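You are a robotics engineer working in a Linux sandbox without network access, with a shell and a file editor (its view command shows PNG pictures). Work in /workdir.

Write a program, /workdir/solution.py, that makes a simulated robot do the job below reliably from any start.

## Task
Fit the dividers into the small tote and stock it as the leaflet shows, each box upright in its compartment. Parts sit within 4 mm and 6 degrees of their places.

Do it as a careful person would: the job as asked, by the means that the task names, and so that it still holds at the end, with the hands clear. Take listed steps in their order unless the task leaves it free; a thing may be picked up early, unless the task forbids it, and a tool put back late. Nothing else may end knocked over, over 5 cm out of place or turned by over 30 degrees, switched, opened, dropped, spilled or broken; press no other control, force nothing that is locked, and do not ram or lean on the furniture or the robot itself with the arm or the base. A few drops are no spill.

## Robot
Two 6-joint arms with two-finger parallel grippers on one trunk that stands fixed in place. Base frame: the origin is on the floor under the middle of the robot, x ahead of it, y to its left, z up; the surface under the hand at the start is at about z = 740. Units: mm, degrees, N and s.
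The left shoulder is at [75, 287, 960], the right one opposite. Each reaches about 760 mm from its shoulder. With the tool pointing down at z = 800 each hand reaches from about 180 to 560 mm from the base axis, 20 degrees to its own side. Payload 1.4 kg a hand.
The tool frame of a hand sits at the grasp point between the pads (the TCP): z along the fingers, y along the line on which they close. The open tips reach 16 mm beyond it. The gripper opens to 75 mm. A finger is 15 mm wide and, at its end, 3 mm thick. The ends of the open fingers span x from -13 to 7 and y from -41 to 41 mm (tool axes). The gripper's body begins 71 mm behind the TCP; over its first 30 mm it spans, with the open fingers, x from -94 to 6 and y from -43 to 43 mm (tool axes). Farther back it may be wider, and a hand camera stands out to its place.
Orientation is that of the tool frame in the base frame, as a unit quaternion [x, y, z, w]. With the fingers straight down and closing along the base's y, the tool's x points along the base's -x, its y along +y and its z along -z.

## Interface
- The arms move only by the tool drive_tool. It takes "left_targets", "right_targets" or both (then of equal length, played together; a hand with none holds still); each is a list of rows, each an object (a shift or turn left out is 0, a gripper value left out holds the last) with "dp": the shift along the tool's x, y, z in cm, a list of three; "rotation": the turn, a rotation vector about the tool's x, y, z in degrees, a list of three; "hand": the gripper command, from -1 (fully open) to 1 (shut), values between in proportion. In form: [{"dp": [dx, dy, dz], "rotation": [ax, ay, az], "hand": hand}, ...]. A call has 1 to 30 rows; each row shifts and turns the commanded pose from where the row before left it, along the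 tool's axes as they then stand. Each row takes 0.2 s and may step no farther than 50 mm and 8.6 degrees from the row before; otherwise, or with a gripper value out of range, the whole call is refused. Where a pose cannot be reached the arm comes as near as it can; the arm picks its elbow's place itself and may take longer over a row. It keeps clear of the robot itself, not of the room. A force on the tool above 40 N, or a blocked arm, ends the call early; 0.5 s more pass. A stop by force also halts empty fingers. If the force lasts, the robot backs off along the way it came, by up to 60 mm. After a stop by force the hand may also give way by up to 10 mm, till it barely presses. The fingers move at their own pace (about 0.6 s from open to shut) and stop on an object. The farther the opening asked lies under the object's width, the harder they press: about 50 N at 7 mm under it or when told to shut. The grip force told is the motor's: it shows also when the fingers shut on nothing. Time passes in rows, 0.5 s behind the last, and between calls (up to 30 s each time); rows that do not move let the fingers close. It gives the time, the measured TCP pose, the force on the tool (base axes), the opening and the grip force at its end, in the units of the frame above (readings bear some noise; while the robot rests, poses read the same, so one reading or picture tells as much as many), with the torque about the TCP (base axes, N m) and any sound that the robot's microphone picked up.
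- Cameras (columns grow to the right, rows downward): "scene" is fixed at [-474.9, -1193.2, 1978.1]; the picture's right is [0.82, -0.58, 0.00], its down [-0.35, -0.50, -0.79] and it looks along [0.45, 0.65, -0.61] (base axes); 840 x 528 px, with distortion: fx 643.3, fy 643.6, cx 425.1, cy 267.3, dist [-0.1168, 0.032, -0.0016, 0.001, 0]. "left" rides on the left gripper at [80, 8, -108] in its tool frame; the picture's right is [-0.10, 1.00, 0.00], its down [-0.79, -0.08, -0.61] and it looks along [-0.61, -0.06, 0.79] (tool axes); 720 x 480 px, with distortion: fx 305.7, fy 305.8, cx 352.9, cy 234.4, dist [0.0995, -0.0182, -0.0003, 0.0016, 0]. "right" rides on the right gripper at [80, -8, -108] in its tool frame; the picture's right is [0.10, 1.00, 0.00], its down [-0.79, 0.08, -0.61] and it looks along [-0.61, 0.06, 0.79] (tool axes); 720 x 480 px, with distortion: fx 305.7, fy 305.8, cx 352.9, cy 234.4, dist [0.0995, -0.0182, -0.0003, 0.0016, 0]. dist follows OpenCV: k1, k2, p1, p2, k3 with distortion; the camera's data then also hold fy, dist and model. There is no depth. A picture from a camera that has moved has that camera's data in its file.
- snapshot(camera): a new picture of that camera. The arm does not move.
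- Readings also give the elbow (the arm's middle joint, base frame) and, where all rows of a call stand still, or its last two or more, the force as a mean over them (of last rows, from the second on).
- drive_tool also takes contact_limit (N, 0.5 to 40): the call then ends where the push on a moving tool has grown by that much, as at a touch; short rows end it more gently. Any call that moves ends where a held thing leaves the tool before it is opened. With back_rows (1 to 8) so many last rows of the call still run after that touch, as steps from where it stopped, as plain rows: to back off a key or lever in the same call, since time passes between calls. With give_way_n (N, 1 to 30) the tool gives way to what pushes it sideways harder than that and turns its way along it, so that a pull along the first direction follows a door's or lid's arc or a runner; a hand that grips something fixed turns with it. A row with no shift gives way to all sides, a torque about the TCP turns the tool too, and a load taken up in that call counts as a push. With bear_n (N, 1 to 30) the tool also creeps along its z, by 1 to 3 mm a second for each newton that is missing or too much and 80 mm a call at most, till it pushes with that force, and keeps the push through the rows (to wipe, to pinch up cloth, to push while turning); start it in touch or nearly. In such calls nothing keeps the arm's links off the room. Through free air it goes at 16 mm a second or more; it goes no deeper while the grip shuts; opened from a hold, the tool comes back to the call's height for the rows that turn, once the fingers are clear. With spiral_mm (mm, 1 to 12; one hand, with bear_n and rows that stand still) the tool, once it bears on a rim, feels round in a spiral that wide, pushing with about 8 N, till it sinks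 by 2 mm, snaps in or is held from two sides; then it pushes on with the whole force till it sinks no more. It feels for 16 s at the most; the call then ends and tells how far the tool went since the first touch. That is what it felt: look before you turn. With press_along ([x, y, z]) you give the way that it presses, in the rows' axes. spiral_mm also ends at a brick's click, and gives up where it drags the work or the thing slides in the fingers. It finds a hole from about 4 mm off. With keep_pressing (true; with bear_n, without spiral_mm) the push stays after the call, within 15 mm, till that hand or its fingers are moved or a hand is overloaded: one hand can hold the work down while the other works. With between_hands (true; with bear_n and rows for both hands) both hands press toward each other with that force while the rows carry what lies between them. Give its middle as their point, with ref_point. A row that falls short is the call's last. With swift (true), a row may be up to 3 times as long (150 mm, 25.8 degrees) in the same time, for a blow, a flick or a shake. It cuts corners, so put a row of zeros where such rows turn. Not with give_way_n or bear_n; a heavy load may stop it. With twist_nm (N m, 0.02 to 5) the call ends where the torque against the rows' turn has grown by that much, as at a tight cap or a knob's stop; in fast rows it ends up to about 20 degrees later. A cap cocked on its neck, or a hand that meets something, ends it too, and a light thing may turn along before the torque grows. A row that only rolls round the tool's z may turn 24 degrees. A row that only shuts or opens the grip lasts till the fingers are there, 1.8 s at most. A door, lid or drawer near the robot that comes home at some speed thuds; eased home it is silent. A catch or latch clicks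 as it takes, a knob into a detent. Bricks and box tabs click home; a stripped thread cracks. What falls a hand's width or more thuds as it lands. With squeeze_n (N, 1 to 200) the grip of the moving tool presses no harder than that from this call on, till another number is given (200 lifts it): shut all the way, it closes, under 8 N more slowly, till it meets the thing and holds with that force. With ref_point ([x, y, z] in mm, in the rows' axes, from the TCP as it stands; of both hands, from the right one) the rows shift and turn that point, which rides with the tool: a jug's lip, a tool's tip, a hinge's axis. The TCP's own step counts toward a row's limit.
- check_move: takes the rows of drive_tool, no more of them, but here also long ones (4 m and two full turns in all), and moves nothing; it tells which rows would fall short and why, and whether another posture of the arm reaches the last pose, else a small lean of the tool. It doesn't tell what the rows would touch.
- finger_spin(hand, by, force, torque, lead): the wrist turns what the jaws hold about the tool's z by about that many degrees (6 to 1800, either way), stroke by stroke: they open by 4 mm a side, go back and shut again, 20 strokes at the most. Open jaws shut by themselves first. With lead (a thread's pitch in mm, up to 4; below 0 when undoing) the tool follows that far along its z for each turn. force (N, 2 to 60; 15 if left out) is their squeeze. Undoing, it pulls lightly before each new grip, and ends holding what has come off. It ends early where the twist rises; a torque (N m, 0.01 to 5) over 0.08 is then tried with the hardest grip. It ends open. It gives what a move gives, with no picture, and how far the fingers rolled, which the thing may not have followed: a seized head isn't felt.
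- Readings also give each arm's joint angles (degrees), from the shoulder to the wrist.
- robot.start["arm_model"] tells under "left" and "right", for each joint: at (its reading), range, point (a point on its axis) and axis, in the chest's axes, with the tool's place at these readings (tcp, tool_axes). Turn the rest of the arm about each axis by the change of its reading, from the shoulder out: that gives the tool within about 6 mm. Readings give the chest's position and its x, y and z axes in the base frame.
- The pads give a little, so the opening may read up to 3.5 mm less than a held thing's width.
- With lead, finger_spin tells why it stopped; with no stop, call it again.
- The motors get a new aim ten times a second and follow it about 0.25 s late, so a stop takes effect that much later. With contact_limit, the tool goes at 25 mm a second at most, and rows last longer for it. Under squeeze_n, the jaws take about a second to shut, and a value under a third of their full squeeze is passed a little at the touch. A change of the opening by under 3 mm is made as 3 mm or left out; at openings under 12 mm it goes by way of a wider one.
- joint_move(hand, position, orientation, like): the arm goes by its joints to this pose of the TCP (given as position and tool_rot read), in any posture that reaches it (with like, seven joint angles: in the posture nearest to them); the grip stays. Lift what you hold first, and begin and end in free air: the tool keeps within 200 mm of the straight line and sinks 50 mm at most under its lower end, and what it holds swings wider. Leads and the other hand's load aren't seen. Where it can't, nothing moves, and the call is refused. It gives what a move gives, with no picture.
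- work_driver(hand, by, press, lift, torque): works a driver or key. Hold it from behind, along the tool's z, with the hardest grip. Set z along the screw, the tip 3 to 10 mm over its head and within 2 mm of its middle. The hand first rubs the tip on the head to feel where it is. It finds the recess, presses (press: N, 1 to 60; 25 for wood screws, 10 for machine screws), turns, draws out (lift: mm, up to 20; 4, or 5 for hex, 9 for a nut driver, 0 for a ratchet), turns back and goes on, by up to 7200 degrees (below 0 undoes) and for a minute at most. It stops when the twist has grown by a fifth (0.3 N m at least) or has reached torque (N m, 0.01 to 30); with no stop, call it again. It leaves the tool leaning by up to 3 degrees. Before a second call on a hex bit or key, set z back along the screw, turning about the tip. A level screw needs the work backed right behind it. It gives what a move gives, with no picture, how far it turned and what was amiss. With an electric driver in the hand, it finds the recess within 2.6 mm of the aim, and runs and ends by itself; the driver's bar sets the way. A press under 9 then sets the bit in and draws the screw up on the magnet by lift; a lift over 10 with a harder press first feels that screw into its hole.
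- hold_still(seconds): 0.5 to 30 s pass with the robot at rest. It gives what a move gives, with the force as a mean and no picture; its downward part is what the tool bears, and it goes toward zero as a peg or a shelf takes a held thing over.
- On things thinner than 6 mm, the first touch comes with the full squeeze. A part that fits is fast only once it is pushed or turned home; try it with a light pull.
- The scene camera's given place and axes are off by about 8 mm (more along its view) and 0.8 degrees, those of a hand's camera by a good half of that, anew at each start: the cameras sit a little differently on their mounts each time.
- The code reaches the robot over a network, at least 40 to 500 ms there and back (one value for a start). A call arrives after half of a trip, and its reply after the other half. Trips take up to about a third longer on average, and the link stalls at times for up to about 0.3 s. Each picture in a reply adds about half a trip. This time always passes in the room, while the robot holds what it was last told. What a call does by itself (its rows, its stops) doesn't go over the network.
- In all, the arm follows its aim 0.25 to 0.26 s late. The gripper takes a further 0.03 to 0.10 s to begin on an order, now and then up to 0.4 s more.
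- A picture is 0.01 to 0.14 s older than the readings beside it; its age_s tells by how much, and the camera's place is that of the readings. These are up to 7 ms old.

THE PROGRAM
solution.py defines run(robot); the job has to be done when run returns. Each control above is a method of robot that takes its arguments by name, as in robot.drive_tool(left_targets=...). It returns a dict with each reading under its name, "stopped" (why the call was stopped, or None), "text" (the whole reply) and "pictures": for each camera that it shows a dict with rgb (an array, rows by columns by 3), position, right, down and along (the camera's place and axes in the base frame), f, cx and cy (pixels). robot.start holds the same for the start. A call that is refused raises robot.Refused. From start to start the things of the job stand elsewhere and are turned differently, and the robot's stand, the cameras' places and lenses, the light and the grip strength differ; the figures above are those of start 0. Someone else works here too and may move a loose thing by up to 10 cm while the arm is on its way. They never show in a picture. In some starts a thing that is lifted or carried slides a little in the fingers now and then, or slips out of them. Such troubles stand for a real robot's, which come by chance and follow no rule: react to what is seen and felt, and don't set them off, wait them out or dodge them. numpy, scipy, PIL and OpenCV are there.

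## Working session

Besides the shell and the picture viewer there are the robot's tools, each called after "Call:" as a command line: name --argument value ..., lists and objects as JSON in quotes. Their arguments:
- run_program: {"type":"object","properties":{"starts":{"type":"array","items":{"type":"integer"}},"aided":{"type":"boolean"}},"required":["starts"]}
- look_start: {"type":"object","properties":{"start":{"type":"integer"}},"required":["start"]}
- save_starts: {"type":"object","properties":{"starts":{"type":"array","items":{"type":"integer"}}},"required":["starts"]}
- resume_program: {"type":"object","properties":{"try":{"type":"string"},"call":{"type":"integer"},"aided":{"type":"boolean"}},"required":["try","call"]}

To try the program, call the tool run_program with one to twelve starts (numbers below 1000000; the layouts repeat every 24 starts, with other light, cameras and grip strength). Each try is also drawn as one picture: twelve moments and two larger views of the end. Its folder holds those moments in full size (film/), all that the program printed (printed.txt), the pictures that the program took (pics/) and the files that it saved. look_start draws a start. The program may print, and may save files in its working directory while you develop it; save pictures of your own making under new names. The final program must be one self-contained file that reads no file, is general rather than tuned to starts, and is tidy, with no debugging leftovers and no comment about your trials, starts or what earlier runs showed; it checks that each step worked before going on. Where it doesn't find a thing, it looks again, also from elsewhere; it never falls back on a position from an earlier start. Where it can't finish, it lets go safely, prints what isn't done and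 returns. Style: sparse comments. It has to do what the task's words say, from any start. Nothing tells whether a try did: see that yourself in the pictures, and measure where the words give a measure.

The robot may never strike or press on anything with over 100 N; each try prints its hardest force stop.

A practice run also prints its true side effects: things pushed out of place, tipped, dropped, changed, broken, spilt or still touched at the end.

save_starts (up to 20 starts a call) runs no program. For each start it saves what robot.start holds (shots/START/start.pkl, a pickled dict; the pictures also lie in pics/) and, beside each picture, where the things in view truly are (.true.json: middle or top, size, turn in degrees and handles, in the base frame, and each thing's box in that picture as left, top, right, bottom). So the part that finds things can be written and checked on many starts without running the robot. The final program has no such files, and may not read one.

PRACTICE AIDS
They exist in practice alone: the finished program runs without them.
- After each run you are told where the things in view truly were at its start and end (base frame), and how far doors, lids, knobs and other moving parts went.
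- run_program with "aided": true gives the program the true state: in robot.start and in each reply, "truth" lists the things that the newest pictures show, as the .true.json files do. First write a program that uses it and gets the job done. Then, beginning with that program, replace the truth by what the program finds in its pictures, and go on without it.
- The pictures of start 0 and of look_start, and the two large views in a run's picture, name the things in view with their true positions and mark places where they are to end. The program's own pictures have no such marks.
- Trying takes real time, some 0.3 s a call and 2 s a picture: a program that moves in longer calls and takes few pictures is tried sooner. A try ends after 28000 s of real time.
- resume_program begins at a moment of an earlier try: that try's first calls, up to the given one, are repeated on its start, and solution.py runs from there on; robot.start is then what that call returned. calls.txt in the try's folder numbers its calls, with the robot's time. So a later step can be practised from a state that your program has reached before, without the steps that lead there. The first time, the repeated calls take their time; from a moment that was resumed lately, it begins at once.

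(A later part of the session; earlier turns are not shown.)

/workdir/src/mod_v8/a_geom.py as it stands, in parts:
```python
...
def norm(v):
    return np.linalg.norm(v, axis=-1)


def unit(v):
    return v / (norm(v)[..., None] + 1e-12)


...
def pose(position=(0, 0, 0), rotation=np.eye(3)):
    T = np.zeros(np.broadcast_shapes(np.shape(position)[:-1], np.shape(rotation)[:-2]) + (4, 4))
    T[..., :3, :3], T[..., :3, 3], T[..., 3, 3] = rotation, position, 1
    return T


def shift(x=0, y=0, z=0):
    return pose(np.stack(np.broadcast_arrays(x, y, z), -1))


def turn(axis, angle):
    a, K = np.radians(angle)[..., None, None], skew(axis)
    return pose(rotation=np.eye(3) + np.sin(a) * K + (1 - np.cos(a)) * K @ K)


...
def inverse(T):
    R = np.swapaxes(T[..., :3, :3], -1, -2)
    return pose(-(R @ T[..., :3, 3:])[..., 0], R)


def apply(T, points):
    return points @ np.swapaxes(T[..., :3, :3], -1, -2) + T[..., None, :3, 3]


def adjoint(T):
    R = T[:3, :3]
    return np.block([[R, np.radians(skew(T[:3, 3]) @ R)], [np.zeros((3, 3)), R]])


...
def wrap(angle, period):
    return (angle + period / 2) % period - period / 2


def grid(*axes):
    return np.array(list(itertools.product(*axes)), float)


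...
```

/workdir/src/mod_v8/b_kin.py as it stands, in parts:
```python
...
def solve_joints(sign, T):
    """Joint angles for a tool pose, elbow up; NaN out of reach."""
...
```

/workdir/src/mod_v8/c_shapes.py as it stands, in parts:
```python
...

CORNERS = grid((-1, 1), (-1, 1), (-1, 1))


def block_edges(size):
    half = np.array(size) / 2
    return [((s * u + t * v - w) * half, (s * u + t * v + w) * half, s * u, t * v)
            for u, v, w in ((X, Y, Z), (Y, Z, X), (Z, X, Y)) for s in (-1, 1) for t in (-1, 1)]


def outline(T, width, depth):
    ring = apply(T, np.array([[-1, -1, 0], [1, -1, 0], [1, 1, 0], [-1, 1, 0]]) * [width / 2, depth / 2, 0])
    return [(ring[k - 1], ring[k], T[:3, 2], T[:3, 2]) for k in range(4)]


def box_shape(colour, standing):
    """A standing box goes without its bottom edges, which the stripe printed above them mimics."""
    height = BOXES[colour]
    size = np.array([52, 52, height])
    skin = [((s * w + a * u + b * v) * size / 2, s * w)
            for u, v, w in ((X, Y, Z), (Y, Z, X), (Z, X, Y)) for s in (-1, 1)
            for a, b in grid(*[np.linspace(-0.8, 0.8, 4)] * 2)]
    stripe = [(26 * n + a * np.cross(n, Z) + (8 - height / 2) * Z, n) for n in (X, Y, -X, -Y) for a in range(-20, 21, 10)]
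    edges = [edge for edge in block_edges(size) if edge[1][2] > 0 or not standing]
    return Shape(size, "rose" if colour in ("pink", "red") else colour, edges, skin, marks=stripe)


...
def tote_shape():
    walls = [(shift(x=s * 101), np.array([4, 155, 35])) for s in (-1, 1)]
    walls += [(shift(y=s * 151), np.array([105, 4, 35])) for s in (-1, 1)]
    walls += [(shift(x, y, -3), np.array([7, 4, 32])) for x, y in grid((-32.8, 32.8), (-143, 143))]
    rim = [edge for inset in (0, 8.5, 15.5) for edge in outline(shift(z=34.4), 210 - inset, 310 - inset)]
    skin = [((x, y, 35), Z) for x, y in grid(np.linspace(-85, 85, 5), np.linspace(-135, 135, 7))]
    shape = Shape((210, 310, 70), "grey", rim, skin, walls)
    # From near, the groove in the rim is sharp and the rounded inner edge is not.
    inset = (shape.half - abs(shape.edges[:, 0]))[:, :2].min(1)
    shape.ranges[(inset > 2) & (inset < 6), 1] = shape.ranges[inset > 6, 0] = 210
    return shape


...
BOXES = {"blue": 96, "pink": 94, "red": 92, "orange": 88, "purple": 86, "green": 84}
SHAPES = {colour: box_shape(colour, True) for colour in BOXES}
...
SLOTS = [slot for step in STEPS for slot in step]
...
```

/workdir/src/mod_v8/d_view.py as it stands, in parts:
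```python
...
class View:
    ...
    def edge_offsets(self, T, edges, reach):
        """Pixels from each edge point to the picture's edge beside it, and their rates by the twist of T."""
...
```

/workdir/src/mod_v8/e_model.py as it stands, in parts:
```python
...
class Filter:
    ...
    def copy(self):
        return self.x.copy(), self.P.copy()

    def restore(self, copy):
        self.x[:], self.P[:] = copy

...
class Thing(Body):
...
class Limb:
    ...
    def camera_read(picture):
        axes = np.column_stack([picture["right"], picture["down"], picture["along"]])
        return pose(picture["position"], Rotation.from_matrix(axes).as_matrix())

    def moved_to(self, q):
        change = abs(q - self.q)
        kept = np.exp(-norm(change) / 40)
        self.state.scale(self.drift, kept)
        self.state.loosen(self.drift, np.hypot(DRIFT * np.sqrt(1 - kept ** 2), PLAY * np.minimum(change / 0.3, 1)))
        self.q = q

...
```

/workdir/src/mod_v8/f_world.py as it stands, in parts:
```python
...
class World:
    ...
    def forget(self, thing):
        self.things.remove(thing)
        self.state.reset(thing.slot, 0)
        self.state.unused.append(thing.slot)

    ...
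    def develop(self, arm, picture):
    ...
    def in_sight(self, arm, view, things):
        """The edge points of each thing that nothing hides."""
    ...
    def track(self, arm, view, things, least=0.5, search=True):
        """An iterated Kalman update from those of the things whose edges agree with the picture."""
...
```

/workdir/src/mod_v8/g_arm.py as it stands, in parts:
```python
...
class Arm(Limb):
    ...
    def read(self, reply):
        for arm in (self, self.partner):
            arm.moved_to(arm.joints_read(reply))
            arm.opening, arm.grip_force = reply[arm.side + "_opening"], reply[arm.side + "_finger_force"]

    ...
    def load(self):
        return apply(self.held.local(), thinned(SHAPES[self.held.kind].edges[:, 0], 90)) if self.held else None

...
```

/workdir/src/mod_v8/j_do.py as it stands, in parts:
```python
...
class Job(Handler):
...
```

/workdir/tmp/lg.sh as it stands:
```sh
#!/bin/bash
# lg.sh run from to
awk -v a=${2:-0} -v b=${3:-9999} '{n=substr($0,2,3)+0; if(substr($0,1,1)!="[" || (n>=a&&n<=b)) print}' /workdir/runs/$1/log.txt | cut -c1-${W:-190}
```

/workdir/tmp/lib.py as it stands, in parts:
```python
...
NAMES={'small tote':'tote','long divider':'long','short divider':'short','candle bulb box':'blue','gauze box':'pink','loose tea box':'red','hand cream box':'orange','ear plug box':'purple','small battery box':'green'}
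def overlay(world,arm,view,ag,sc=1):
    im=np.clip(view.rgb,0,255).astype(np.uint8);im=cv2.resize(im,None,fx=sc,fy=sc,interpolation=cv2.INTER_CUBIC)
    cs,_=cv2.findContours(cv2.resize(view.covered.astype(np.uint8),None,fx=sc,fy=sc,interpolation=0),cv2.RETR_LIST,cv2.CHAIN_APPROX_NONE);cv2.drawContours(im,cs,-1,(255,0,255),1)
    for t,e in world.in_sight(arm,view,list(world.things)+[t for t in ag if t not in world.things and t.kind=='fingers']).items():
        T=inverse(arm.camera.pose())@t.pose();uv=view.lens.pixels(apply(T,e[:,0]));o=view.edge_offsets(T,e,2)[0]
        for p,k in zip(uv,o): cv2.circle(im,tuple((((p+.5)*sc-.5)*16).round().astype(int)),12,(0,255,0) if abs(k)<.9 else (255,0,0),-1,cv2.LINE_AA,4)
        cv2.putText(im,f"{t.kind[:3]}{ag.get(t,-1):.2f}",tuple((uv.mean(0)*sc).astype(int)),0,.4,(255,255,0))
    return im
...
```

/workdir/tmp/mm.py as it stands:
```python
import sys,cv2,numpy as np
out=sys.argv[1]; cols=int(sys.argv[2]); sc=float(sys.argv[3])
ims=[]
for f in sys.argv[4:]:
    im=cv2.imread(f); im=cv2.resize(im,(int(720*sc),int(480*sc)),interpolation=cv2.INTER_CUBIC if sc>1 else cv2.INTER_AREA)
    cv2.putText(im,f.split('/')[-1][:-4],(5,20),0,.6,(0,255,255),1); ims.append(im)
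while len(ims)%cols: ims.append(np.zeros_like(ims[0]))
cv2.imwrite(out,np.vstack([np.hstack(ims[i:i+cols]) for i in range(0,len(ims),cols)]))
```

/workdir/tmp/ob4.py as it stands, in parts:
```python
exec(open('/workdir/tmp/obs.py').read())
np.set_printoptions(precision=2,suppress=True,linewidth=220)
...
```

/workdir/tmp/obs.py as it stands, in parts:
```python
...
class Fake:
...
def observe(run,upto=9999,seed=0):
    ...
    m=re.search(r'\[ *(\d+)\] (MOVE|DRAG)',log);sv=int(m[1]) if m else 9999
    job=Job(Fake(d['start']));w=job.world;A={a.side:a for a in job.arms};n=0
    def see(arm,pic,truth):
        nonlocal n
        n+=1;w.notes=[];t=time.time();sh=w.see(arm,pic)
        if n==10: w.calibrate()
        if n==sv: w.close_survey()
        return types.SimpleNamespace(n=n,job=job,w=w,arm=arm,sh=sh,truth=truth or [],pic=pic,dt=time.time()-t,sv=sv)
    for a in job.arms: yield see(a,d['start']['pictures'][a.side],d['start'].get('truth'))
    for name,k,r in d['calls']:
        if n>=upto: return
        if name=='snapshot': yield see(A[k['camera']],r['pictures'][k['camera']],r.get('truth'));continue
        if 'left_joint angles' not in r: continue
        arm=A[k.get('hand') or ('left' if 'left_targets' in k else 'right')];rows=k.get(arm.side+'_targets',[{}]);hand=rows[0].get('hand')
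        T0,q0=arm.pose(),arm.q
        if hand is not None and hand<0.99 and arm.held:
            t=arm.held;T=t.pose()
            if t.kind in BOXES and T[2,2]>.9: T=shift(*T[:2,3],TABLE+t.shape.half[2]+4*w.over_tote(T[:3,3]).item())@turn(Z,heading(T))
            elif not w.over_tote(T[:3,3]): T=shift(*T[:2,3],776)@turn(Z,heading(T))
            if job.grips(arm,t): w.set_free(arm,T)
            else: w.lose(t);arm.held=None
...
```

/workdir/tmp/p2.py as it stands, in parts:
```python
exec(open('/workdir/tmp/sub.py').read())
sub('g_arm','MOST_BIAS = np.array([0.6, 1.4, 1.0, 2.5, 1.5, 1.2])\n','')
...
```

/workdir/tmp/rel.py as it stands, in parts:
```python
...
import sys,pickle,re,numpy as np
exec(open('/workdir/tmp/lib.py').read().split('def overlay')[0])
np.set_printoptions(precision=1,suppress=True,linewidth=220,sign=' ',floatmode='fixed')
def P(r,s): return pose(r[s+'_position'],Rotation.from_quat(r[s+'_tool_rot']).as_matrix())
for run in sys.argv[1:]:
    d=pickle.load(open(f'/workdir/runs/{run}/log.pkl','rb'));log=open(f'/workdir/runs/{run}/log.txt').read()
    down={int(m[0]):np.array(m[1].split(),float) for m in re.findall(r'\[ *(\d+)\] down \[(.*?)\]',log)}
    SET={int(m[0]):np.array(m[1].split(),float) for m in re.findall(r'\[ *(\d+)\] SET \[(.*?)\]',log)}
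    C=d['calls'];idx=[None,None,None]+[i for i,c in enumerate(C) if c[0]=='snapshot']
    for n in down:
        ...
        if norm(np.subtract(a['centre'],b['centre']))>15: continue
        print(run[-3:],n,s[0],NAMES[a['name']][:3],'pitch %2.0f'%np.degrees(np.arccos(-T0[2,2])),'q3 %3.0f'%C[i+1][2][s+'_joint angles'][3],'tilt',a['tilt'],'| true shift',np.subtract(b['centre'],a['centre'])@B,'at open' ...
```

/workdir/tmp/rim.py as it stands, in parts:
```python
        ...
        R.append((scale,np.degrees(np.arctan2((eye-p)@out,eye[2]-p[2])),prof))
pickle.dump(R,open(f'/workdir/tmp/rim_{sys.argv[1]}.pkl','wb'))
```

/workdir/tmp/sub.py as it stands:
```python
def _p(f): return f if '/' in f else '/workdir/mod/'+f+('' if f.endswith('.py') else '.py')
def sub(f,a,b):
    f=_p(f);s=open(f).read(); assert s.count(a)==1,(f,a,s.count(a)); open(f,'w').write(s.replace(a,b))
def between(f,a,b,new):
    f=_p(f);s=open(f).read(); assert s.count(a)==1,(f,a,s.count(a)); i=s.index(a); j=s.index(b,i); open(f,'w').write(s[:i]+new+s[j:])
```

```bash
cd /workdir; cat > tmp/rel2.py <<'E'
"""held estimate at release against truth (est - true), tool-forward/left/up"""
import sys,pickle,re,numpy as np
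exec(open('/workdir/tmp/lib.py').read().split('def overlay')[0])
np.set_printoptions(precision=1,suppress=True,linewidth=220,sign=' ',floatmode='fixed')
def P(r,s): return pose(r[s+'_position'],Rotation.from_quat(r[s+'_tool_rot']).as_matrix())
rows=[]
for run in sys.argv[1:]:
    d=pickle.load(open(f'/workdir/runs/{run}/log.pkl','rb'));log=open(f'/workdir/runs/{run}/log.txt').read()
    down={int(m[0]):np.array(m[1].split(),float) for m in re.findall(r'\[ *(\d+)\] down \[(.*?)\]',log)}
    C=d['calls'];idx=[None,None,None]+[i for i,c in enumerate(C) if c[0]=='snapshot']
    for n in down:
        i=idx[n];s=C[i][1]['camera'];r=C[i-1][2] if C[i-1][0]!='snapshot' else C[i-2][2]
        T0=P(r,s);y=unit(T0[:3,1]*[1,1,0]);f=np.cross(y,Z);f*=-np.sign(f@T0[:3,0]);B=np.c_[f,np.cross(Z,f),Z]
        tr=C[i][2]['truth'];a=min([u for u in tr if 'box' in u['name']],key=lambda u:norm(np.array(u['centre'])-T0[:3,3]+[0,0,35]))
        to=[u for u in tr if 'tote' in u['name']]
        if not to: continue
        T=pose(to[0]['centre'])@turn(Z,wrap(to[0]['yaw']-90,180));k=NAMES[a['name']]
        m=min([a['centre']-(T@L)[:3,3] for kk,L in SLOTS if kk==k],key=norm)
        if norm(m)>12: continue
        e=(down[n][:3]-m)@B
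        rows.append((list(BOXES).index(k),np.degrees(np.arccos(-T0[2,2])),r[s+'_opening'],*e,a['tilt'],int(run[-3:]),n,s=='right'))
A=np.array(rows)
for c in range(6):
    x=A[A[:,0]==c];print(list(BOXES)[c],len(x),'open %.1f'%x[:,2].mean(),x[:,3:6].mean(0),x[:,3:6].std(0))
for a,b in((0,12),(12,25),(25,35),(35,45),(45,90)):
    x=A[(A[:,1]>=a)&(A[:,1]<b)];print('pitch',a,len(x),x[:,3:6].mean(0),x[:,3:6].std(0))
for a,b in((0,50),(50,50.6),(50.6,51),(51,51.4),(51.4,90)):
    x=A[(A[:,2]>=a)&(A[:,2]<b)]
    if len(x): print('open',a,len(x),x[:,3:6].mean(0),x[:,3:6].std(0))
for r in np.unique(A[:,7]):
    x=A[A[:,7]==r];print('run',r,len(x),x[:,3:6].mean(0),x[:,3:6].std(0),'right',x[x[:,9]>0,3:6].mean(0),'left',x[x[:,9]==0,3:6].mean(0))
print(A[norm(A[:,3:5])>2.3])
E
python tmp/rel2.py 021_start130 021_start133 021_start134 021_start137 021_start140 021_start143; grep -h FINAL runs/021_start134/log.txt runs/021_start143/log.txt
```

```text
blue 13 open 50.5 [ 1.1  0.0 -0.8] [ 0.7  0.9  0.5]
pink 6 open 50.5 [ 1.1 -0.1 -0.3] [ 0.9  0.7  0.4]
red 14 open 51.1 [ 1.5 -0.3 -0.3] [ 0.7  0.8  1.1]
orange 15 open 51.3 [ 1.2 -0.2 -0.7] [ 0.7  0.5  0.5]
purple 16 open 50.8 [ 0.7 -0.1  1.0] [ 1.1  0.5  2.1]
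green 8 open 51.9 [ 1.1 -0.3 -0.3] [ 0.7  0.5  1.2]
pitch 0 14 [ 1.0 -0.2 -0.4] [ 0.9  0.5  1.4]
pitch 12 14 [ 0.9 -0.3  0.7] [ 1.2  0.5  2.3]
pitch 25 13 [ 1.4 -0.2 -0.6] [ 0.8  0.7  0.4]
pitch 35 19 [ 1.0 -0.1 -0.4] [ 0.6  0.9  0.5]
pitch 45 12 [ 1.2  0.0 -0.0] [ 0.8  0.7  1.1]
open 50 20 [ 0.8  0.2 -0.5] [ 0.7  0.8  1.0]
open 50.6 12 [ 1.1 -0.4  0.0] [ 1.1  0.4  1.2]
open 51 26 [ 1.4 -0.2 -0.6] [ 0.7  0.7  0.5]
open 51.4 14 [ 0.9 -0.3  0.8] [ 0.9  0.6  2.3]
run 130.0 11 [ 1.0 -0.3 -0.2] [ 0.8  0.4  1.7] right [ 1.4 -0.2  0.1] left [ 0.3 -0.5 -0.6]
run 133.0 12 [ 1.1 -0.4  0.1] [ 1.0  0.6  1.2] right [ 1.1 -0.4  0.1] left [ 1.5 -0.2 -0.3]
run 134.0 16 [ 1.8  0.5 -0.6] [ 0.7  0.8  1.0] right [ 1.9  0.6 -0.3] left [ 1.6  0.1 -1.2]
run 137.0 11 [ 1.0 -0.0 -0.0] [ 0.6  0.5  1.1] right [ 0.9 -0.1  0.2] left [ 1.1  0.0 -0.4]
run 140.0 11 [ 0.4 -0.5  0.3] [ 0.8  0.5  1.9] right [ 0.6 -0.5  0.6] left [ 0.3 -0.5  0.1]
run 143.0 11 [ 1.0 -0.3 -0.5] [ 0.6  0.6  1.2] right [ 1.1 -0.3 -0.4] left [ 0.8 -0.5 -0.9]
[[  0.0  57.6  50.6   2.2  -1.2  -0.2   1.0 133.0 223.0   1.0]
 [  4.0  20.1  50.6   3.8  -0.3   3.8   6.0 133.0 353.0   1.0]
 [  1.0  51.6  50.5   2.4   1.4  -0.5   0.0 134.0 167.0   1.0]
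 [  2.0  30.7  51.0   3.2   1.7  -0.3   0.0 134.0 179.0   1.0]
 [  0.0  38.3  50.5   2.2   1.1  -1.9   0.0 134.0 193.0   0.0]
 [  0.0  37.2  50.5   1.6   1.9  -1.0   0.0 134.0 212.0   1.0]
 [  3.0  30.0  51.3   2.5   0.2  -0.7   0.0 134.0 230.0   1.0]
 [  2.0   8.8  51.0   2.5  -0.1  -1.3   0.0 134.0 278.0   1.0]
 [  5.0   1.0  51.9   2.3  -0.5  -0.7   0.0 134.0 307.0   1.0]]
[338] FINAL red [  -0.66 -112.66   14.68   -0.09   -0.2    -0.1 ]
[338] FINAL short [ 0.42 74.48 -1.24  0.07  0.    0.19]
[338] FINAL short [ 0.35 -0.16 -1.37 -0.06  0.11 -0.02]
[338] FINAL purple [-0.01 37.63 11.52 -0.04 -0.21 -0.06]
[338] FINAL green [-66.01 -36.98  10.7    0.1   -0.08   0.34]
[338] FINAL purple [-65.9   37.22  11.81   0.07   0.02   0.19]
[338] FINAL short [  0.29 -74.21  -0.8    0.32  -0.06  -0.01]
[338] FINAL long [ 32.69  -0.73  -1.03  -0.05  -0.03 -89.97]
[338] FINAL long [-32.98   0.43  -0.98   0.02  -0.02 -89.98]
[338] FINAL orange [-67.23 112.25  12.7   -0.04  -0.29  -0.38]
[338] FINAL green [ -65.7  -111.68   10.74    0.09   -0.15    0.03]
[338] FINAL blue [ 68.11 111.13  16.41  -0.13  -0.02  -1.31]
[338] FINAL red [  64.66 -112.37   14.6     0.03    0.05    0.4 ]
[338] FINAL pink [ 64.62 -39.29  15.38  -0.1   -0.23  -0.48]
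[338] FINAL orange [  0.55 114.11  12.61   0.18  -0.23 -89.88]
[338] FINAL blue [64.63 36.57 16.32  0.07 -0.13  0.22]
[338] FINAL tote [494.58 -94.58 775.08  -0.06   0.13   4.4 ]
[257] FINAL green [-66.63 -37.73  10.67  -0.05   0.     0.03]
[257] FINAL orange [ -0.19 110.47  12.34  -0.19  -0.06  90.12]
[257] FINAL pink [ 65.29 -37.08  15.34  -0.08  -0.31  -0.01]
[257] FINAL short [  0.06 -74.91  -1.33  -0.2    0.05  -0.05]
[257] FINAL purple [-66.41  36.09  11.36  -0.26  -0.04  -0.16]
[257] FINAL orange [-65.93 111.41  12.4   -0.21  -0.16  -0.15]
[257] FINAL short [-0.13 -0.25 -1.37 -0.2   0.07 -0.19]
[257] FINAL red [  -0.27 -110.66   14.63    0.     -0.05   -0.24]
[257] FINAL short [ 0.16 74.23 -1.52  0.3   0.12  0.11]
[257] FINAL red [  64.91 -111.34   14.48    0.12   -0.03  -89.94]
[257] FINAL long [ 32.94   0.15  -1.32   0.03  -0.11 -90.03]
[257] FINAL long [-32.84   0.24  -1.37  -0.01  -0.03 -90.02]
[257] FINAL blue [ 68.18 112.22  16.18  -0.15  -0.02  90.96]
[257] FINAL blue [65.43 37.96 16.27 -0.05  0.03  0.22]
[257] FINAL green [ -67.87 -111.27   10.47    0.03   -0.05    0.38]
[257] FINAL purple [ 0.43 37.02 11.38 -0.08 -0.13  0.07]
[257] FINAL tote [398.54  16.88 775.31  -0.02   0.09   4.48]
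```

```bash
cd /workdir; cat > tmp/rim1.py <<'E'
"""collect edge offsets of a stocked tote against the truth"""
exec(open('/workdir/tmp/obs.py').read())
out=[]
for run in sys.argv[2:]:
    d=pickle.load(open(f'/workdir/runs/{run}/log.pkl','rb'));job=Job(Fake(d['start']));w=job.world;A={a.side:a for a in job.arms}
    w.calibrated=True;n=2;st=w.state.copy();kept=0
    for name,k,r in d['calls']:
        if name!='snapshot':
            if 'left_joint angles' in r: job.arms[0].read(r)
            continue
        n+=1;arm=A[k['camera']];tr=r['truth'] or []
        to=[u for u in tr if 'tote' in u['name']]
        if not to or min(a.opening for a in job.arms)<55: continue
        T=pose(to[0]['centre'])@turn(Z,wrap(to[0]['yaw']-90,180))
        ins=[u for u in tr if u is not to[0] and (abs(apply(inverse(T),np.array([u['centre']]))[0])<[100,150,25]).all()]
        if sum('box' in u['name'] for u in ins)<5: continue
        for t in list(w.things): w.forget(t)
        w.state.restore(st)
        w.things=[Thing(w.state,'tote',None,T,(.3,.3,0,0,0,.3))]+[Thing(w.state,NAMES[u['name']],None,pose(u['centre'])@turn(Z,u['yaw']),(.3,.3,0,0,0,.3)) for u in ins]
        pic=r['pictures'][k['camera']]
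        arm.moved_to(solve_joints(arm.sign, arm.camera_read(pic) @ inverse(arm.camera.anchor)))
        view=w.develop(arm,pic);sh=w.track(arm,view,w.things);sh=w.track(arm,view,w.things)
        if np.mean(list(sh.values()) or [0])<.72 or sh.get(w.tote,0)<.7: continue
        # keep the camera; put the things back on the truth
        rec=[]
        for t,e in w.in_sight(arm,view,w.things).items():
            if sh.get(t,0)<.6: continue
            C=inverse(arm.camera.pose())@t.pose();off,sl=view.edge_offsets(C,e,2)
            rec.append(dict(kind=t.kind,key=(run,t.kind,*t.anchor[:2,3].round()),x=w.state.x[t.slot].copy(),T=t.pose(),C=C,e=e,off=off,sl=sl))
        out.append((run,n,rec));kept+=1
        for a in job.arms: st[0][:]=w.state.x*0 if kept==0 else st[0]
    print(run,kept,flush=True)
pickle.dump(out,open(f'/workdir/tmp/rim_{sys.argv[1]}.pkl','wb'))
E
(python tmp/rim1.py a 021_start130 021_start133 021_start134 019_start104 019_start98 > tmp/o1.txt 2>&1 &); timeout 560 python tmp/rim1.py b 021_start137 021_start140 021_start143 019_start108 019_start115; cat tmp/o1.txt
```

```text
021_start137 18
021_start140 19
021_start143 25
019_start108 0
019_start115 53
021_start130 23
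021_start133 16
021_start134 35
```

```bash
cd /workdir; cat > tmp/rim2.py <<'E'
import sys,pickle,numpy as np,collections,scipy.sparse as sp,scipy.sparse.linalg as spl
exec(open('/workdir/tmp/lib.py').read().split('def overlay')[0])
np.set_printoptions(precision=2,suppress=True,linewidth=220)
D=sum([pickle.load(open(f'/workdir/tmp/rim_{t}.pkl','rb')) for t in 'ab'],[])
def solve(features,D=D):
    cols={};I=[];Jx=[];V=[];b=[];prior={}
    def col(k,s):
        if k not in cols: cols[k]=len(cols);prior[k]=s
        return cols[k]
    row=0;cnt=collections.Counter()
    for run,n,rec in D:
        O=pose(rec[0]['T'][:3,3])
        for r in rec:
            ok=abs(r['off'])<1.3;e,off,sl=r['e'][ok],r['off'][ok],r['sl'][ok]
            if not len(e): continue
            eye=inverse(r['C'])[:3,3];rows=row+np.arange(len(e));row+=len(e)
            b.append(off+sl@r['x'])
            def add(k,s,v):
                m=v!=0
                if m.any(): I.append(rows[m]);Jx.append(np.full(m.sum(),col(k,s)));V.append(v[m]);cnt[k]+=m.sum()
            cam=sl@adjoint(inverse(r['T'])@O)
            for j in range(6): add((run,n,j),100,cam[:,j])
            for j in (0,1,5): add((*r['key'],j),.3,sl[:,j])
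            for k,s,v in features(r['kind'],e,sl,eye): add(('F',k),s,v)
    A=sp.csr_matrix((np.concatenate(V),(np.concatenate(I),np.concatenate(Jx))));b=np.concatenate(b)
    w=np.ones(len(b));pr=sp.diags([1/prior[k]**2 for k in cols])
    for it in range(4):
        W=sp.diags(w/0.7**2);x=spl.spsolve((A.T@W@A+pr).tocsc(),A.T@W@b);res=b-A@x;w=1/(1+(res/.6)**2)**2
    print('rms %.3f'%np.sqrt((w*res**2).sum()/w.sum()),'meanw %.3f'%w.mean())
    for k in sorted(k for k in cols if k[0]=='F'): print('  ',k[1],cnt[k],'%.2f'%x[cols[k]])
    P=np.array([[k[2],k[3],x[c],k[4]] for k,c in cols.items() if len(k)==5 and k[1] in BOXES]);T=np.array([[x[c],k[4]] for k,c in cols.items() if len(k)==5 and k[1]=='tote'])
    return cols,x
def outward(e,half):
    p=e[:,0];o=np.zeros_like(p);k=np.where(abs(e[:,1,0])>.5,1,0);o[np.arange(len(p)),k]=np.sign(p[np.arange(len(p)),k]);return o
def f1(kind,e,sl,eye):
    o=outward(e,0);so=(sl[:,:3]*o).sum(1);vert=abs(e[:,1,2])>.5;near=((eye-e[:,0])*o).sum(1)>0
    if kind in BOXES:
        yield 'box top out',1,so*~vert
        yield 'box vert out',1,(sl[:,:2]*np.sign(e[:,0,:2])).sum(1)*vert
    elif kind=='tote':
        ins=(SHAPES['tote'].half-abs(e[:,0]))[:,:2].min(1);k=(ins>2)*1+(ins>6)
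        for j in range(3):
            yield f'rim{j} out',1,so*(k==j)
            yield f'rim{j} z',1,sl[:,2]*(k==j)
    else:
        top=(e[:,0,2]>29)&(abs(e[:,1,0])>.5)
        yield kind+' out',1,so*top
        yield kind+' z',1,sl[:,2]*top
def f2(kind,e,sl,eye):
    o=outward(e,0);so=(sl[:,:3]*o).sum(1);vert=abs(e[:,1,2])>.5;near=((eye-e[:,0])*o).sum(1)>0
    if kind in BOXES:
        yield 'box top out near',1,so*~vert*near
        yield 'box top out far',1,so*~vert*~near
        yield 'box vert out',1,(sl[:,:2]*np.sign(e[:,0,:2])).sum(1)*vert
    elif kind=='tote':
        ins=(SHAPES['tote'].half-abs(e[:,0]))[:,:2].min(1);k=(ins>2)*1+(ins>6)
        for j in range(3):
            yield f'rim{j} out near',1,so*(k==j)*near
            yield f'rim{j} out far',1,so*(k==j)*~near
            yield f'rim{j} z',1,sl[:,2]*(k==j)
    else: yield from f1(kind,e,sl,eye)
if __name__=='__main__':
    solve(lambda *a:[]);solve(f1);solve(f2)
E
for i in $(seq 1 30); do pgrep -f rim1.py >/dev/null || break; sleep 10; done; cat tmp/o1.txt; OMP_NUM_THREADS=1 python tmp/rim2.py
```

```text
021_start130 23
021_start133 16
021_start134 35
019_start104 33
019_start98 15
rms 0.224 meanw 0.719
rms 0.202 meanw 0.765
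   box top out 36286 -0.08
   box vert out 13967 -0.19
   long out 17285 0.04
   long z 17285 0.19
   rim0 out 12880 -0.01
   rim0 z 12880 0.39
   rim2 out 6310 0.31
   rim2 z 6310 0.39
   short out 17511 0.03
   short z 17511 0.34
rms 0.200 meanw 0.767
   box top out far 20151 -0.10
   box top out near 16135 -0.06
   box vert out 13967 -0.20
   long out 17285 0.04
   long z 17285 0.18
   rim0 out far 6637 -0.11
   rim0 out near 6243 0.11
   rim0 z 12880 0.52
   rim2 out far 4354 0.45
   rim2 out near 1956 0.23
   rim2 z 6310 0.20
   short out 17511 0.03
   short z 17511 0.32
```

```bash
cd /workdir; python - <<'E'
exec(open('tmp/sub.py').read())
sub('c_shapes','edges = [edge for edge in block_edges(size) if','edges = [edge for edge in block_edges(size - BEVEL) if')
sub('c_shapes','CORNERS = grid((-1, 1), (-1, 1), (-1, 1))\n','CORNERS = grid((-1, 1), (-1, 1), (-1, 1))\nBEVEL = (0.4, 0.4, 0.5)  # how much smaller a box looks for its rounded edges\n')
sub('c_shapes','for inset in (0, 8.5, 15.5) for edge in outline(shift(z=34.4)','for inset in (0, 8.5, 14.9) for edge in outline(shift(z=34.5)')
E
W=200 tmp/lg.sh 021_start133 233 256
```

```text
[233]   see l 0.4 sho1.00 blu0.98 lea1.00 blu0.78 sho0.87 tot0.90
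[233] SET [ 0.77  0.12 -0.39  0.   -0.1  -0.17]
[233] MOVE pink right 4.5 [  0.     0.    40.59   0.   143.     0.  ] [ 626.11 -259.35  786.59   -0.11   -0.14  -34.71] [594.16 -83.17 791.01] False
[234]   see r 1.0 lea1.00 red0.50 gre0.75 pin0.76 tot0.50
[234]         review green 0.12 0.1 73 0.75 0.71 [ 3.  -2.5  0.   0.   0.  -5.1] True True
[235]   see r 2.2 lea1.00 tot0.74 gre0.75 pin0.23 red0.72
[235]         locate 0.4 [np.True_, np.True_, np.False_]
[235]         review pink 0.23 0.0 69 0.23 0.0 [-0.  0. -0. -0. -0. -0.] False False
[235]         review pink 0.23 0.0 69 0.23 0.0 [-0.  0. -0. -0. -0. -0.] False False
[236]   see r 1.3 lea1.00 tot0.25 gre0.70 red0.03 pin0.78
[236]         review tote 0.25 0.0 53 0.28 0.0 [-0.  -0.1  0.   0.   0.   0.1] False False
[236]         review tote 0.25 0.0 53 0.25 0.0 [ 0. -0.  0.  0.  0. -0.] False False
[236] steer 0.71 [ 2.14  0.35  0.63 -0.    0.11 -0.16]
[236] grip 50.6
[237]   see r 1.3 lea0.77 gre0.13 pin*0.76
[237]         review green 0.13 0.05 82 0.13 0.05 [ 0. -0.  0.  0.  0. -0.] False False
[237]         review green 0.13 0.05 82 0.13 0.05 [ 0. -0.  0.  0.  0. -0.] False False
[237] hold 50.6 [ -2.32  -0.07  38.92  -0.09 142.46   0.11] False
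[238]   see r 0.5 sho0.62 blu0.95 lea0.96 blu0.81 sho1.00 tot0.80 red0.74 pin*0.79
[238] hold 50.6 [ -3.02  -0.03  36.75  -0.11 143.79   0.11] False
[239]   see r 0.7 sho0.76 blu0.89 lea0.99 blu0.80 lon0.93 sho0.83 red0.60 pin*0.79 tot0.79
[239]         review red 0.6 0.25 60 0.72 0.24 [ 0.1 -0.4  0.   0.   0.   0.1] False False
[239] steer 0.26 [ 0.64  0.56 -0.28  0.   -0.31 -0.1 ]
[240]   see r 0.9 sho1.00 sho1.00 blu0.84 lea1.00 blu0.75 lon0.91 sho1.00 red0.72 pin*0.73 tot0.85
[240]         review pink 0.68 0.31 44 0.73 0.63 [-1.3 -0.   3.4  0.  -4.2  0. ] True True
[240] steer 2.83 [ 3.45 -0.34 -3.46  0.21 -4.24  0.03]
[241]   see r 1.2 sho1.00 sho1.00 blu0.85 lea0.89 blu0.69 lon0.91 sho0.96 red0.43 pin*0.67 tot0.68
[241]         review long 0.58 0.58 96 0.91 0.91 [-0.   0.1  0.4 -0.3  0.2  0. ] True True
[241]         review red 0.43 0.26 67 0.75 0.45 [ 1.1 -0.4  0.   0.   0.   0.2] False False
[241] steer 0.55 [ 1.56  0.17  0.22  0.23  0.27 -0.15]
[242]   see r 2.1 sho1.00 blu0.75 lea1.00 blu0.75 lon0.90 sho0.85 red0.71 pin*0.60 tot0.82
[242]         review tote 0.82 0.32 327 0.83 0.33 [ 0.  0.  0.  0.  0. -0.] False False
[242]         review tote 0.82 0.32 327 0.83 0.32 [ 0.  0.  0.  0.  0. -0.] False False
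[242]         review blue 0.75 0.2 32 0.77 0.22 [-0.  -0.2  0.   0.   0.  -0.6] False False
[242]         review red 0.71 0.24 65 0.74 0.32 [ 0.7 -0.1  0.   0.   0.  -0. ] False False
[242]         review pink 0.6 0.4 35 0.71 0.56 [-0.3 -0.  -3.7  0.1  5.3  0. ] False False
[242]         review pink 0.6 0.4 35 0.6 0.4 [-0. -0.  0. -0. -0. -0.] False False
[242] steer 7.1 [-11.84   1.1   -9.39  -0.23  -1.63   0.21]
[242] RETRY the pink box does not go down to its place
[243]   see l 1.0 sho0.78 sho0.79 blu0.79 lea1.00 blu0.73 lon0.95 sho0.67 tot0.85 lon0.97 pin*0.09 red0.60
[243]         review pink 0.09 0.09 44 0.09 0.09 [-0. -0.  0. -0. -0. -0.] False False
[243]         review pink 0.09 0.09 44 0.09 0.09 [-0. -0.  0. -0. -0. -0.] False False
[243] hold 50.6 [  0.98  -0.04  33.2   -0.19 148.34   0.19] True
[244]   see l 0.7 sho0.89 sho0.82 blu0.95 lea1.00 blu0.80 lon0.91 sho0.76 tot0.90 lon0.95 pin*0.86
[244] hold 50.6 [ 15.27  -6.17  59.62   2.07 149.16   7.34] True
[244] RETRY the pink box cannot be brought to its place in this hold
[245]   see l 1.3 sho0.88 sho0.80 blu0.77 lea1.00 blu0.74 lon0.93 sho0.75 tot0.88 lon0.97 pin*0.61
[245]         review pink 0.61 0.45 76 0.61 0.45 [-0.  0. -0. -0. -0. -0.] False False
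[245]         review pink 0.61 0.45 76 0.61 0.45 [-0.  0. -0. -0. -0. -0.] False False
[245] hold 50.6 [ 13.39  -6.07  61.82   1.98 147.24   6.84] True
[245] STOPPED stopped (right hand): the force on the tool passed its limit at 40 N (the readings are from after the stop); the commanded pose is now the measured one
[246]   see r 4.0 blu0.24 lea0.75 blu0.29 sho0.35 tot0.26 red0.11 pin*0.19
[246]         locate 0.4 [np.False_, np.True_]
[246]         locate 1.2 [np.False_, np.False_]
[246]         review tote 0.26 0.23 142 0.82 0.48 [10.   3.4  0.   0.   0.   0.1] False False
[246]         review tote 0.26 0.23 142 0.82 0.48 [10.4  3.5  0.   0.   0.   0.1] False False
[246]         review leaflet 0.0 0.0 121 0.75 0.75 [9.3 0.2 0.  0.  0.  0.8] True True
[246]         review pink 0.19 0.05 63 0.19 0.05 [-0.  0. -0. -0. -0. -0.] False False
[246]         review pink 0.19 0.05 63 0.19 0.05 [-0.  0. -0. -0. -0. -0.] False False
[246] hold 50.6 [ 13.17  -5.71  60.86   1.89 147.32   6.75] False
[247]   see r 1.8 blu0.54 lea0.85 blu0.45 pin*0.16 tot0.32 red0.11
[247]         review tote 0.32 0.06 125 0.78 0.44 [11.8 -0.2  0.   0.   0.   0.1] False False
[247]         review tote 0.32 0.06 125 0.78 0.44 [12.1 -0.2  0.   0.   0.   0.1] False False
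[247]         review pink 0.16 0.11 62 0.16 0.11 [-0.  0. -0. -0. -0.  0.] False False
[247]         review pink 0.16 0.11 62 0.16 0.11 [-0.  0. -0. -0. -0.  0.] False False
[247] hold 50.6 [ 14.13  -8.05  60.39   1.97 147.27   6.55] False
[248]   see l 1.0 sho0.85 sho0.81 blu0.81 lea1.00 blu0.75 lon0.91 lon0.96 pin*0.69 tot0.88 red0.95 sho0.76
[248]         review leaflet 0.61 0.0 74 1.0 1.0 [-10.6   5.8   0.    0.    0.   -0.7] True True
[248] hold 50.6 [ 11.88  -8.14  64.4    2.4  146.5    6.19] True
[249]   see l 1.2 red0.81 sho0.95 sho0.79 blu0.83 lea1.00 ora0.62 blu0.93 lon0.80 lon0.99 pin*0.45 gre0.85 ora0.82 tot0.92 red0.98 sho0.97
[249]         review orange 0.62 0.62 34 0.62 0.62 [-0. -0. -0. -0. -0. -0.] False False
[249]         review orange 0.62 0.62 34 0.62 0.62 [-0. -0. -0. -0. -0. -0.] False False
[249]         review pink 0.45 0.31 83 0.73 0.21 [-0.1 -0.   1.7  0.1 -5.9  0.1] False False
[249]         review pink 0.45 0.31 83 0.45 0.31 [-0.  0. -0. -0. -0.  0.] False False
[249] CHECK tote True
[250]   see r 2.5 blu0.91 lea0.97 blu0.91 pin*0.11 tot0.84 red0.76 sho0.97
[250]         locate 0.4 [np.True_, np.False_]
[250]         locate 1.2 [np.True_, np.True_]
[250]         review pink 0.11 0.06 61 0.11 0.06 [-0.  0. -0. -0. -0.  0.] False False
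[250]         review pink 0.11 0.06 61 0.11 0.06 [-0.  0. -0. -0. -0.  0.] False False
[250]         review red 0.76 0.32 58 0.76 0.32 [ 0.  -0.   0.   0.   0.   0.1] False False
[250] steer 5.36 [14.77  1.12  5.54  0.02  1.27 -0.44]
[251]   see r 2.2 blu0.97 lea0.80 blu0.98 pin*0.16 tot0.81 red0.78 sho0.92
[251]         locate 0.4 [np.False_, np.False_]
[251]         locate 1.2 [np.True_, np.True_]
[251]         review pink 0.16 0.06 61 0.16 0.06 [-0.  0. -0. -0. -0.  0.] False False
[251]         review pink 0.16 0.06 61 0.16 0.06 [-0.  0. -0. -0. -0.  0.] False False
[251] steer 3.62 [ 6.7  -4.95 -2.86 -0.06  0.03 -0.06]
[251] STOPPED stopped in row 11 (right hand): the force on the tool passed its limit at 40 N (the readings are from after the stop); the commanded pose is now the measured one
[251] RETRY right arm: stopped in row 11 (right hand): the force on the tool passed its limit at 40 N (the readings are from after the stop); the commanded pose is now the measured one
[251] MISHAP right arm: stopped in row 11 (right hand): the force on the tool passed its limit at 40 N (the readings are from after the stop); the commanded pose is now the measured one
[252]   see r 0.9 blu0.82 lea0.98 blu0.93 lon0.95 pin*0.10 tot0.85 red0.81
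[252]         review pink 0.1 0.0 61 0.1 0.0 [-0.  0. -0. -0. -0.  0.] False False
[252]         review pink 0.1 0.0 61 0.1 0.0 [-0.  0. -0. -0. -0.  0.] False False
[252] hold 50.6 [ 11.73  -8.05  64.45   2.4  146.43   6.21] False
[253]   see r 0.7 blu0.84 lea0.99 blu0.93 lon0.92 pin*0.53 tot0.88 red0.88
[253]         review pink 0.53 0.15 57 0.53 0.15 [-0.  0. -0. -0. -0.  0.] False False
[253]         review pink 0.53 0.15 57 0.53 0.15 [-0.  0. -0. -0. -0.  0.] False False
[253] hold 50.6 [ 25.27  -5.61  63.06   0.94 146.38   2.11] False
[254]   see l 1.1 sho0.78 sho0.84 blu0.90 lea1.00 blu0.75 lon0.92 lon0.99 pin*0.11 tot0.85 sho0.65
[254]         review pink 0.11 0.0 81 0.11 0.0 [-0.  0. -0. -0. -0.  0.] False False
[254]         review pink 0.11 0.0 81 0.11 0.0 [-0.  0. -0. -0. -0.  0.] False False
[254] hold 50.6 [ 25.27  -5.61  63.06   0.94 146.38   2.1 ] True
[255]   see l 0.7 sho0.85 sho0.79 blu0.89 lea1.00 blu0.86 lon0.94 lon0.89 pin*0.67 tot0.85 sho0.79 red0.92
[255]         review short 0.69 0.15 77 0.85 0.83 [-0.   0.1 -0.4  0.1  0.  -0. ] True True
[255] hold 50.6 [ -3.27   2.88  65.37  -8.86 147.42   4.56] True
[256]   see r 3.1 sho0.94 pur0.61 lea0.74 blu0.38 lon0.92 lon0.96 pin*0.24 gre0.73 ora0.75 tot0.69 red0.25 sho0.80
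[256]         review tote 0.69 0.26 410 0.67 0.23 [-0.7  0.   0.   0.   0.  -0.2] False False
[256]         review tote 0.69 0.26 410 0.68 0.21 [-0.6  0.   0.   0.   0.  -0.3] False False
[256]         review purple 0.61 0.49 67 0.61 0.49 [ 0. -0. -0. -0.  0.  0.] False False
[256]         review purple 0.61 0.49 67 0.61 0.49 [ 0. -0. -0. -0.  0.  0.] False False
[256]         review blue 0.38 0.06 37 0.38 0.06 [-0.  0.  0.  0.  0.  0.] False False
[256]         review long 0.07 0.04 29 0.96 0.96 [ 0.   0.2 -1.  -0.2 -0.1 -0. ] True True
[256]         review pink 0.24 0.13 67 0.24 0.13 [ 0. -0. -0. -0. -0. -0.] False False
[256]         review pink 0.24 0.13 67 0.24 0.13 [ 0. -0. -0. -0. -0. -0.] False False
[256]         review green 0.24 0.1 84 0.24 0.1 [ 0. -0.  0.  0.  0. -0.] False False
[256]         review green 0.24 0.1 84 0.73 0.62 [ 2.1 -3.8  0.   0.   0.   1.5] True True
[256]         review red 0.25 0.1 67 0.78 0.52 [-0.7  1.3  0.   0.   0.  -0. ] False False
[256] hold 50.6 [ -3.18   2.99  65.43  -8.85 147.44   4.56] False
```

```bash
cd /workdir; cat tmp/e1.py; cat tmp/pic.py
```

```text
import sys
exec(open('/workdir/tmp/aim.py').read().split("if __name__")[0])
a,b=int(sys.argv[2]),int(sys.argv[3])
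for m in moves(sys.argv[1]):
    if a<=m['pic']<=b:
        sg=1 if m['side']=='right' else -1
        A=forward(sg,m['aims'][-1]);Q=forward(sg,m['q'])
        print(m['pic'],m['side'][0],m['name'][:5],'H' if m['hand'] else ' ',f"{len(m['aims']):2d}",'q',m['q'][1:4].round(1),'aim-q',(m['aims'][-1]-m['q']).round(2),'aim',A[:3,3].round(1),'got-aim',(Q-A)[:3,3].round(1),np.round(m['F']),round(m['time'],1))
import pickle,sys,cv2,numpy as np
# pic.py run scale cols n[:x0,y0,x1,y1] ...
d=pickle.load(open(f'/workdir/runs/{sys.argv[1]}/log.pkl','rb'));sc=float(sys.argv[2]);cols=int(sys.argv[3])
pics={};n=2
for name,k,r in d['calls']:
    if name=='snapshot': n+=1;pics[n]=r['pictures'][k['camera']]['rgb']
ims=[]
for a in sys.argv[4:]:
    n,*c=a.split(':');im=pics[int(n)]
    if c: x0,y0,x1,y1=map(int,c[0].split(','));im=im[y0:y1,x0:x1]
    im=cv2.resize(((im/255.)**.75*255).astype(np.uint8),None,fx=sc,fy=sc,interpolation=cv2.INTER_CUBIC if sc>1 else cv2.INTER_AREA);cv2.putText(im,n,(5,20),0,.6,(255,255,0),1);ims.append(im)
while len(ims)%cols: ims.append(ims[0]*0)
cv2.imwrite('/workdir/tmp/a.png',np.vstack([np.hstack(ims[i:i+cols]) for i in range(0,len(ims),cols)])[...,::-1])
```

```bash
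cd /workdir; python tmp/mm.py tmp/a.png 3 0.8 runs/021_start133/v{236,237,238,239,240,241,242,243,244}.jpg; python - <<'E'
import pickle
d=pickle.load(open('/workdir/runs/021_start133/log.pkl','rb'));n=2
for name,k,r in d['calls']:
    if name=='snapshot':
        n+=1
        if 234<=n<=263:
            print(n,[(u['centre'],u['yaw'],u['tilt']) for u in r['truth'] if 'gauze' in u['name'] or 'tote' in u['name']])
E
python tmp/e1.py 021_start133 237 246
```

```text
234 [([550.0, -46.0, 775.0], -90.0, 0), ([648.0, -258.0, 787.0], 55.0, 0)]
235 [([550.0, -46.0, 775.0], -90.0, 0), ([648.0, -258.0, 787.0], 55.0, 0)]
236 [([550.0, -46.0, 775.0], -90.0, 0), ([648.0, -258.0, 787.0], 55.0, 0)]
237 [([550.0, -46.0, 775.0], -90.0, 0), ([633.0, -260.0, 879.0], 56.0, 3)]
238 [([550.0, -46.0, 775.0], -90.0, 0), ([613.0, -82.0, 888.0], 91.0, 3)]
239 [([550.0, -46.0, 775.0], -90.0, 0), ([614.0, -81.0, 849.0], 90.0, 3)]
240 [([550.0, -46.0, 775.0], -90.0, 0), ([614.0, -82.0, 822.0], 90.0, 2)]
241 [([550.0, -46.0, 775.0], -90.0, 0), ([613.0, -82.0, 820.0], 90.0, 2)]
242 [([550.0, -46.0, 775.0], -90.0, 0), ([621.0, -80.0, 791.0], 90.0, 1)]
243 [([550.0, -46.0, 775.0], -90.0, 0), ([610.0, -85.0, 860.0], 90.0, 1)]
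244 [([550.0, -46.0, 775.0], -90.0, 0), ([610.0, -86.0, 859.0], 90.0, 1)]
245 [([550.0, -46.0, 775.0], -90.0, 0), ([608.0, -87.0, 851.0], 90.0, 2)]
246 [([550.0, -46.0, 775.0], -90.0, 0), ([613.0, -88.0, 875.0], 91.0, 5)]
247 [([550.0, -46.0, 775.0], -90.0, 0), ([613.0, -88.0, 875.0], 91.0, 5)]
248 [([550.0, -46.0, 775.0], -90.0, 0), ([613.0, -88.0, 874.0], 91.0, 5)]
249 [([550.0, -46.0, 775.0], -90.0, 0), ([613.0, -89.0, 873.0], 91.0, 5)]
250 [([550.0, -46.0, 775.0], -90.0, 0), ([616.0, -84.0, 865.0], 90.0, 5)]
251 [([550.0, -46.0, 775.0], -90.0, 0), ([619.0, -91.0, 876.0], 90.0, 5)]
252 [([550.0, -46.0, 775.0], -90.0, 0), ([608.0, -95.0, 853.0], 89.0, 3)]
253 [([550.0, -46.0, 775.0], -90.0, 0), ([608.0, -95.0, 853.0], 89.0, 3)]
254 [([550.0, -46.0, 775.0], -90.0, 0), ([608.0, -95.0, 853.0], 89.0, 3)]
255 [([550.0, -46.0, 775.0], -90.0, 0), ([608.0, -95.0, 853.0], 89.0, 3)]
256 [([550.0, -46.0, 775.0], -90.0, 0), ([468.0, -268.0, 919.0], 73.0, 1)]
257 [([550.0, -46.0, 775.0], -90.0, 0), ([468.0, -268.0, 919.0], 73.0, 1)]
258 [([550.0, -46.0, 775.0], -90.0, 0), ([464.0, -272.0, 867.0], 74.0, 1)]
259 [([550.0, -46.0, 775.0], -90.0, 0), ([464.0, -273.0, 842.0], 73.0, 1)]
260 [([550.0, -46.0, 775.0], -90.0, 0), ([463.0, -273.0, 798.0], 74.0, 0)]
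261 [([550.0, -46.0, 775.0], -90.0, 0), ([463.0, -273.0, 789.0], 74.0, 0)]
262 [([550.0, -46.0, 775.0], -90.0, 0), ([465.0, -273.0, 790.0], 73.0, 1)]
263 [([550.0, -46.0, 775.0], -90.0, 0), ([465.0, -273.0, 787.0], 73.0, 0)]
237 r drive   11 q [48.  48.1 42.1] aim-q [ 0.39  0.91 -0.85 -0.03 -0.12 -0.33] aim [611.9 -70.5 961.7] got-aim [-0.8 -5.   3.5] [-8. -4. -2.] 1508.4
237 r drive   21 q [49.2 46.7 42.8] aim-q [ 0.01 -0.33  0.53 -0.66  0.19  0.18] aim [611.7 -70.4 962.4] got-aim [-0.8 -0.1 -1.4] [0. 0. 0.] 1513.2
238 r drive   24 q [50.2 55.  35. ] aim-q [ 0.06 -0.7  -0.25 -0.25  0.31  0.12] aim [613.  -69.5 922.1] got-aim [-2.2 -0.8 -9.3] [ 2.  2. -0.] 1519.4
238 r drive   21 q [49.1 54.3 35.4] aim-q [-0.04  0.12  0.07 -0.52  0.17  0.1 ] aim [614.1 -69.2 927.9] got-aim [-1.7  0.1  0.5] [-10.  -5.  -3.] 1524.4
238 r drive   21 q [49.6 54.6 35.1] aim-q [-0.03 -0.04 -0.19 -0.29  0.13  0.15] aim [614.1 -69.6 923.6] got-aim [-1.8 -0.2 -2.4] [-4. -1. -1.] 1529.3
239 r drive   26 q [50.8 58.4 30.7] aim-q [ 0.01 -0.36  0.18 -0.55  0.11  0.02] aim [614.4 -69.8 897.9] got-aim [-1.6 -0.5 -3.8] [1. 2. 0.] 1535.9
240 r drive   21 q [57.7 44.5 41.5] aim-q [ 0.01 -0.56  0.64 -0.6   0.07  0.04] aim [619.5 -69.6 893.6] got-aim [-0.5 -0.2 -2.9] [3. 2. 0.] 1541.7
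241 r drive   25 q [57.6 52.3 32.1] aim-q [ 0.07  0.58  1.12 -0.72 -0.07  0.23] aim [620.3 -68.8 849.5] got-aim [ 3.2  0.3 11.6] [2. 1. 2.] 1548.3
242 r drive    6 q [60.1 30.3 49.3] aim-q [0.14 0.37 0.73 2.44 0.05 0.1 ] aim [621.7 -69.8 927.4] got-aim [10.8  3.3 13.5] [-7. -3. -2.] 1552.3
242 l drive   14 q [52.8 55.9 42.5] aim-q [ 0.26  0.33  0.28 -0.85 -0.69  0.56] aim [589.4  78.5 983.9] got-aim [0.5 3.1 1.7] [-2.  1. -0.] 1555.8
243 l drive   14 q [-11.2 104.   69.9] aim-q [ 0.32 -0.8   0.98  0.09  0.69  0.23] aim [ 257.5  438.3 1022.7] got-aim [4.  2.3 1.7] [-0. -0.  0.] 1560.3
243 l drive   15 q [57.6 57.9 31.3] aim-q [ 0.09  1.12 -1.04 -0.09 -0.74  0.55] aim [606.5  45.3 935.7] got-aim [-1.4  2.   2.9] [0. 0. 1.] 1564.2
244 l drive   15 q [-11.2 103.9  69.8] aim-q [-0.25 -0.79  1.12  0.19  0.26 -0.4 ] aim [ 257.5  438.3 1022.7] got-aim [5.7 1.4 2.4] [3. 1. 2.] 1568.8
244 r drive    1 q [60.7 29.8 52.3] aim-q [ 0.07 -0.08  1.48 -0.83  0.03  0.15] aim [622.2 -70.2 924.5] got-aim [ 1.1 -0.3  6.8] [ 0.  1. -0.] 1569.6
244 l drive   14 q [55.8 60.8 35.7] aim-q [ 0.11  1.64 -2.14  0.86 -0.9  -0.02] aim [585.7  70.8 948. ] got-aim [-2.3  2.   2.2] [ 0. -0.  0.] 1573.1
245 l drive   14 q [-11.6 104.7  69.5] aim-q [-0.51 -0.35  0.33  0.48  0.31 -0.56] aim [ 257.5  438.3 1022.7] got-aim [ 4.9 -0.8  0.5] [2. 1. 1.] 1577.7
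245 r drive    2 q [59.3 29.5 53.2] aim-q [-0.23  1.43 -4.07  1.29 -0.34  0.42] aim [630.4 -77.9 953.2] got-aim [-5.2 -0.8 -8.2] [-17.  -6.  -5.] 1578.8
245 r joint    1 q [59.5 30.6 52.5] aim-q [-0.29  1.24 -5.19  1.97 -0.51  0.5 ] aim [630.4 -77.9 953.2] got-aim [ -5.8  -1.  -15.9] [6. 3. 0.] 1579.5
```

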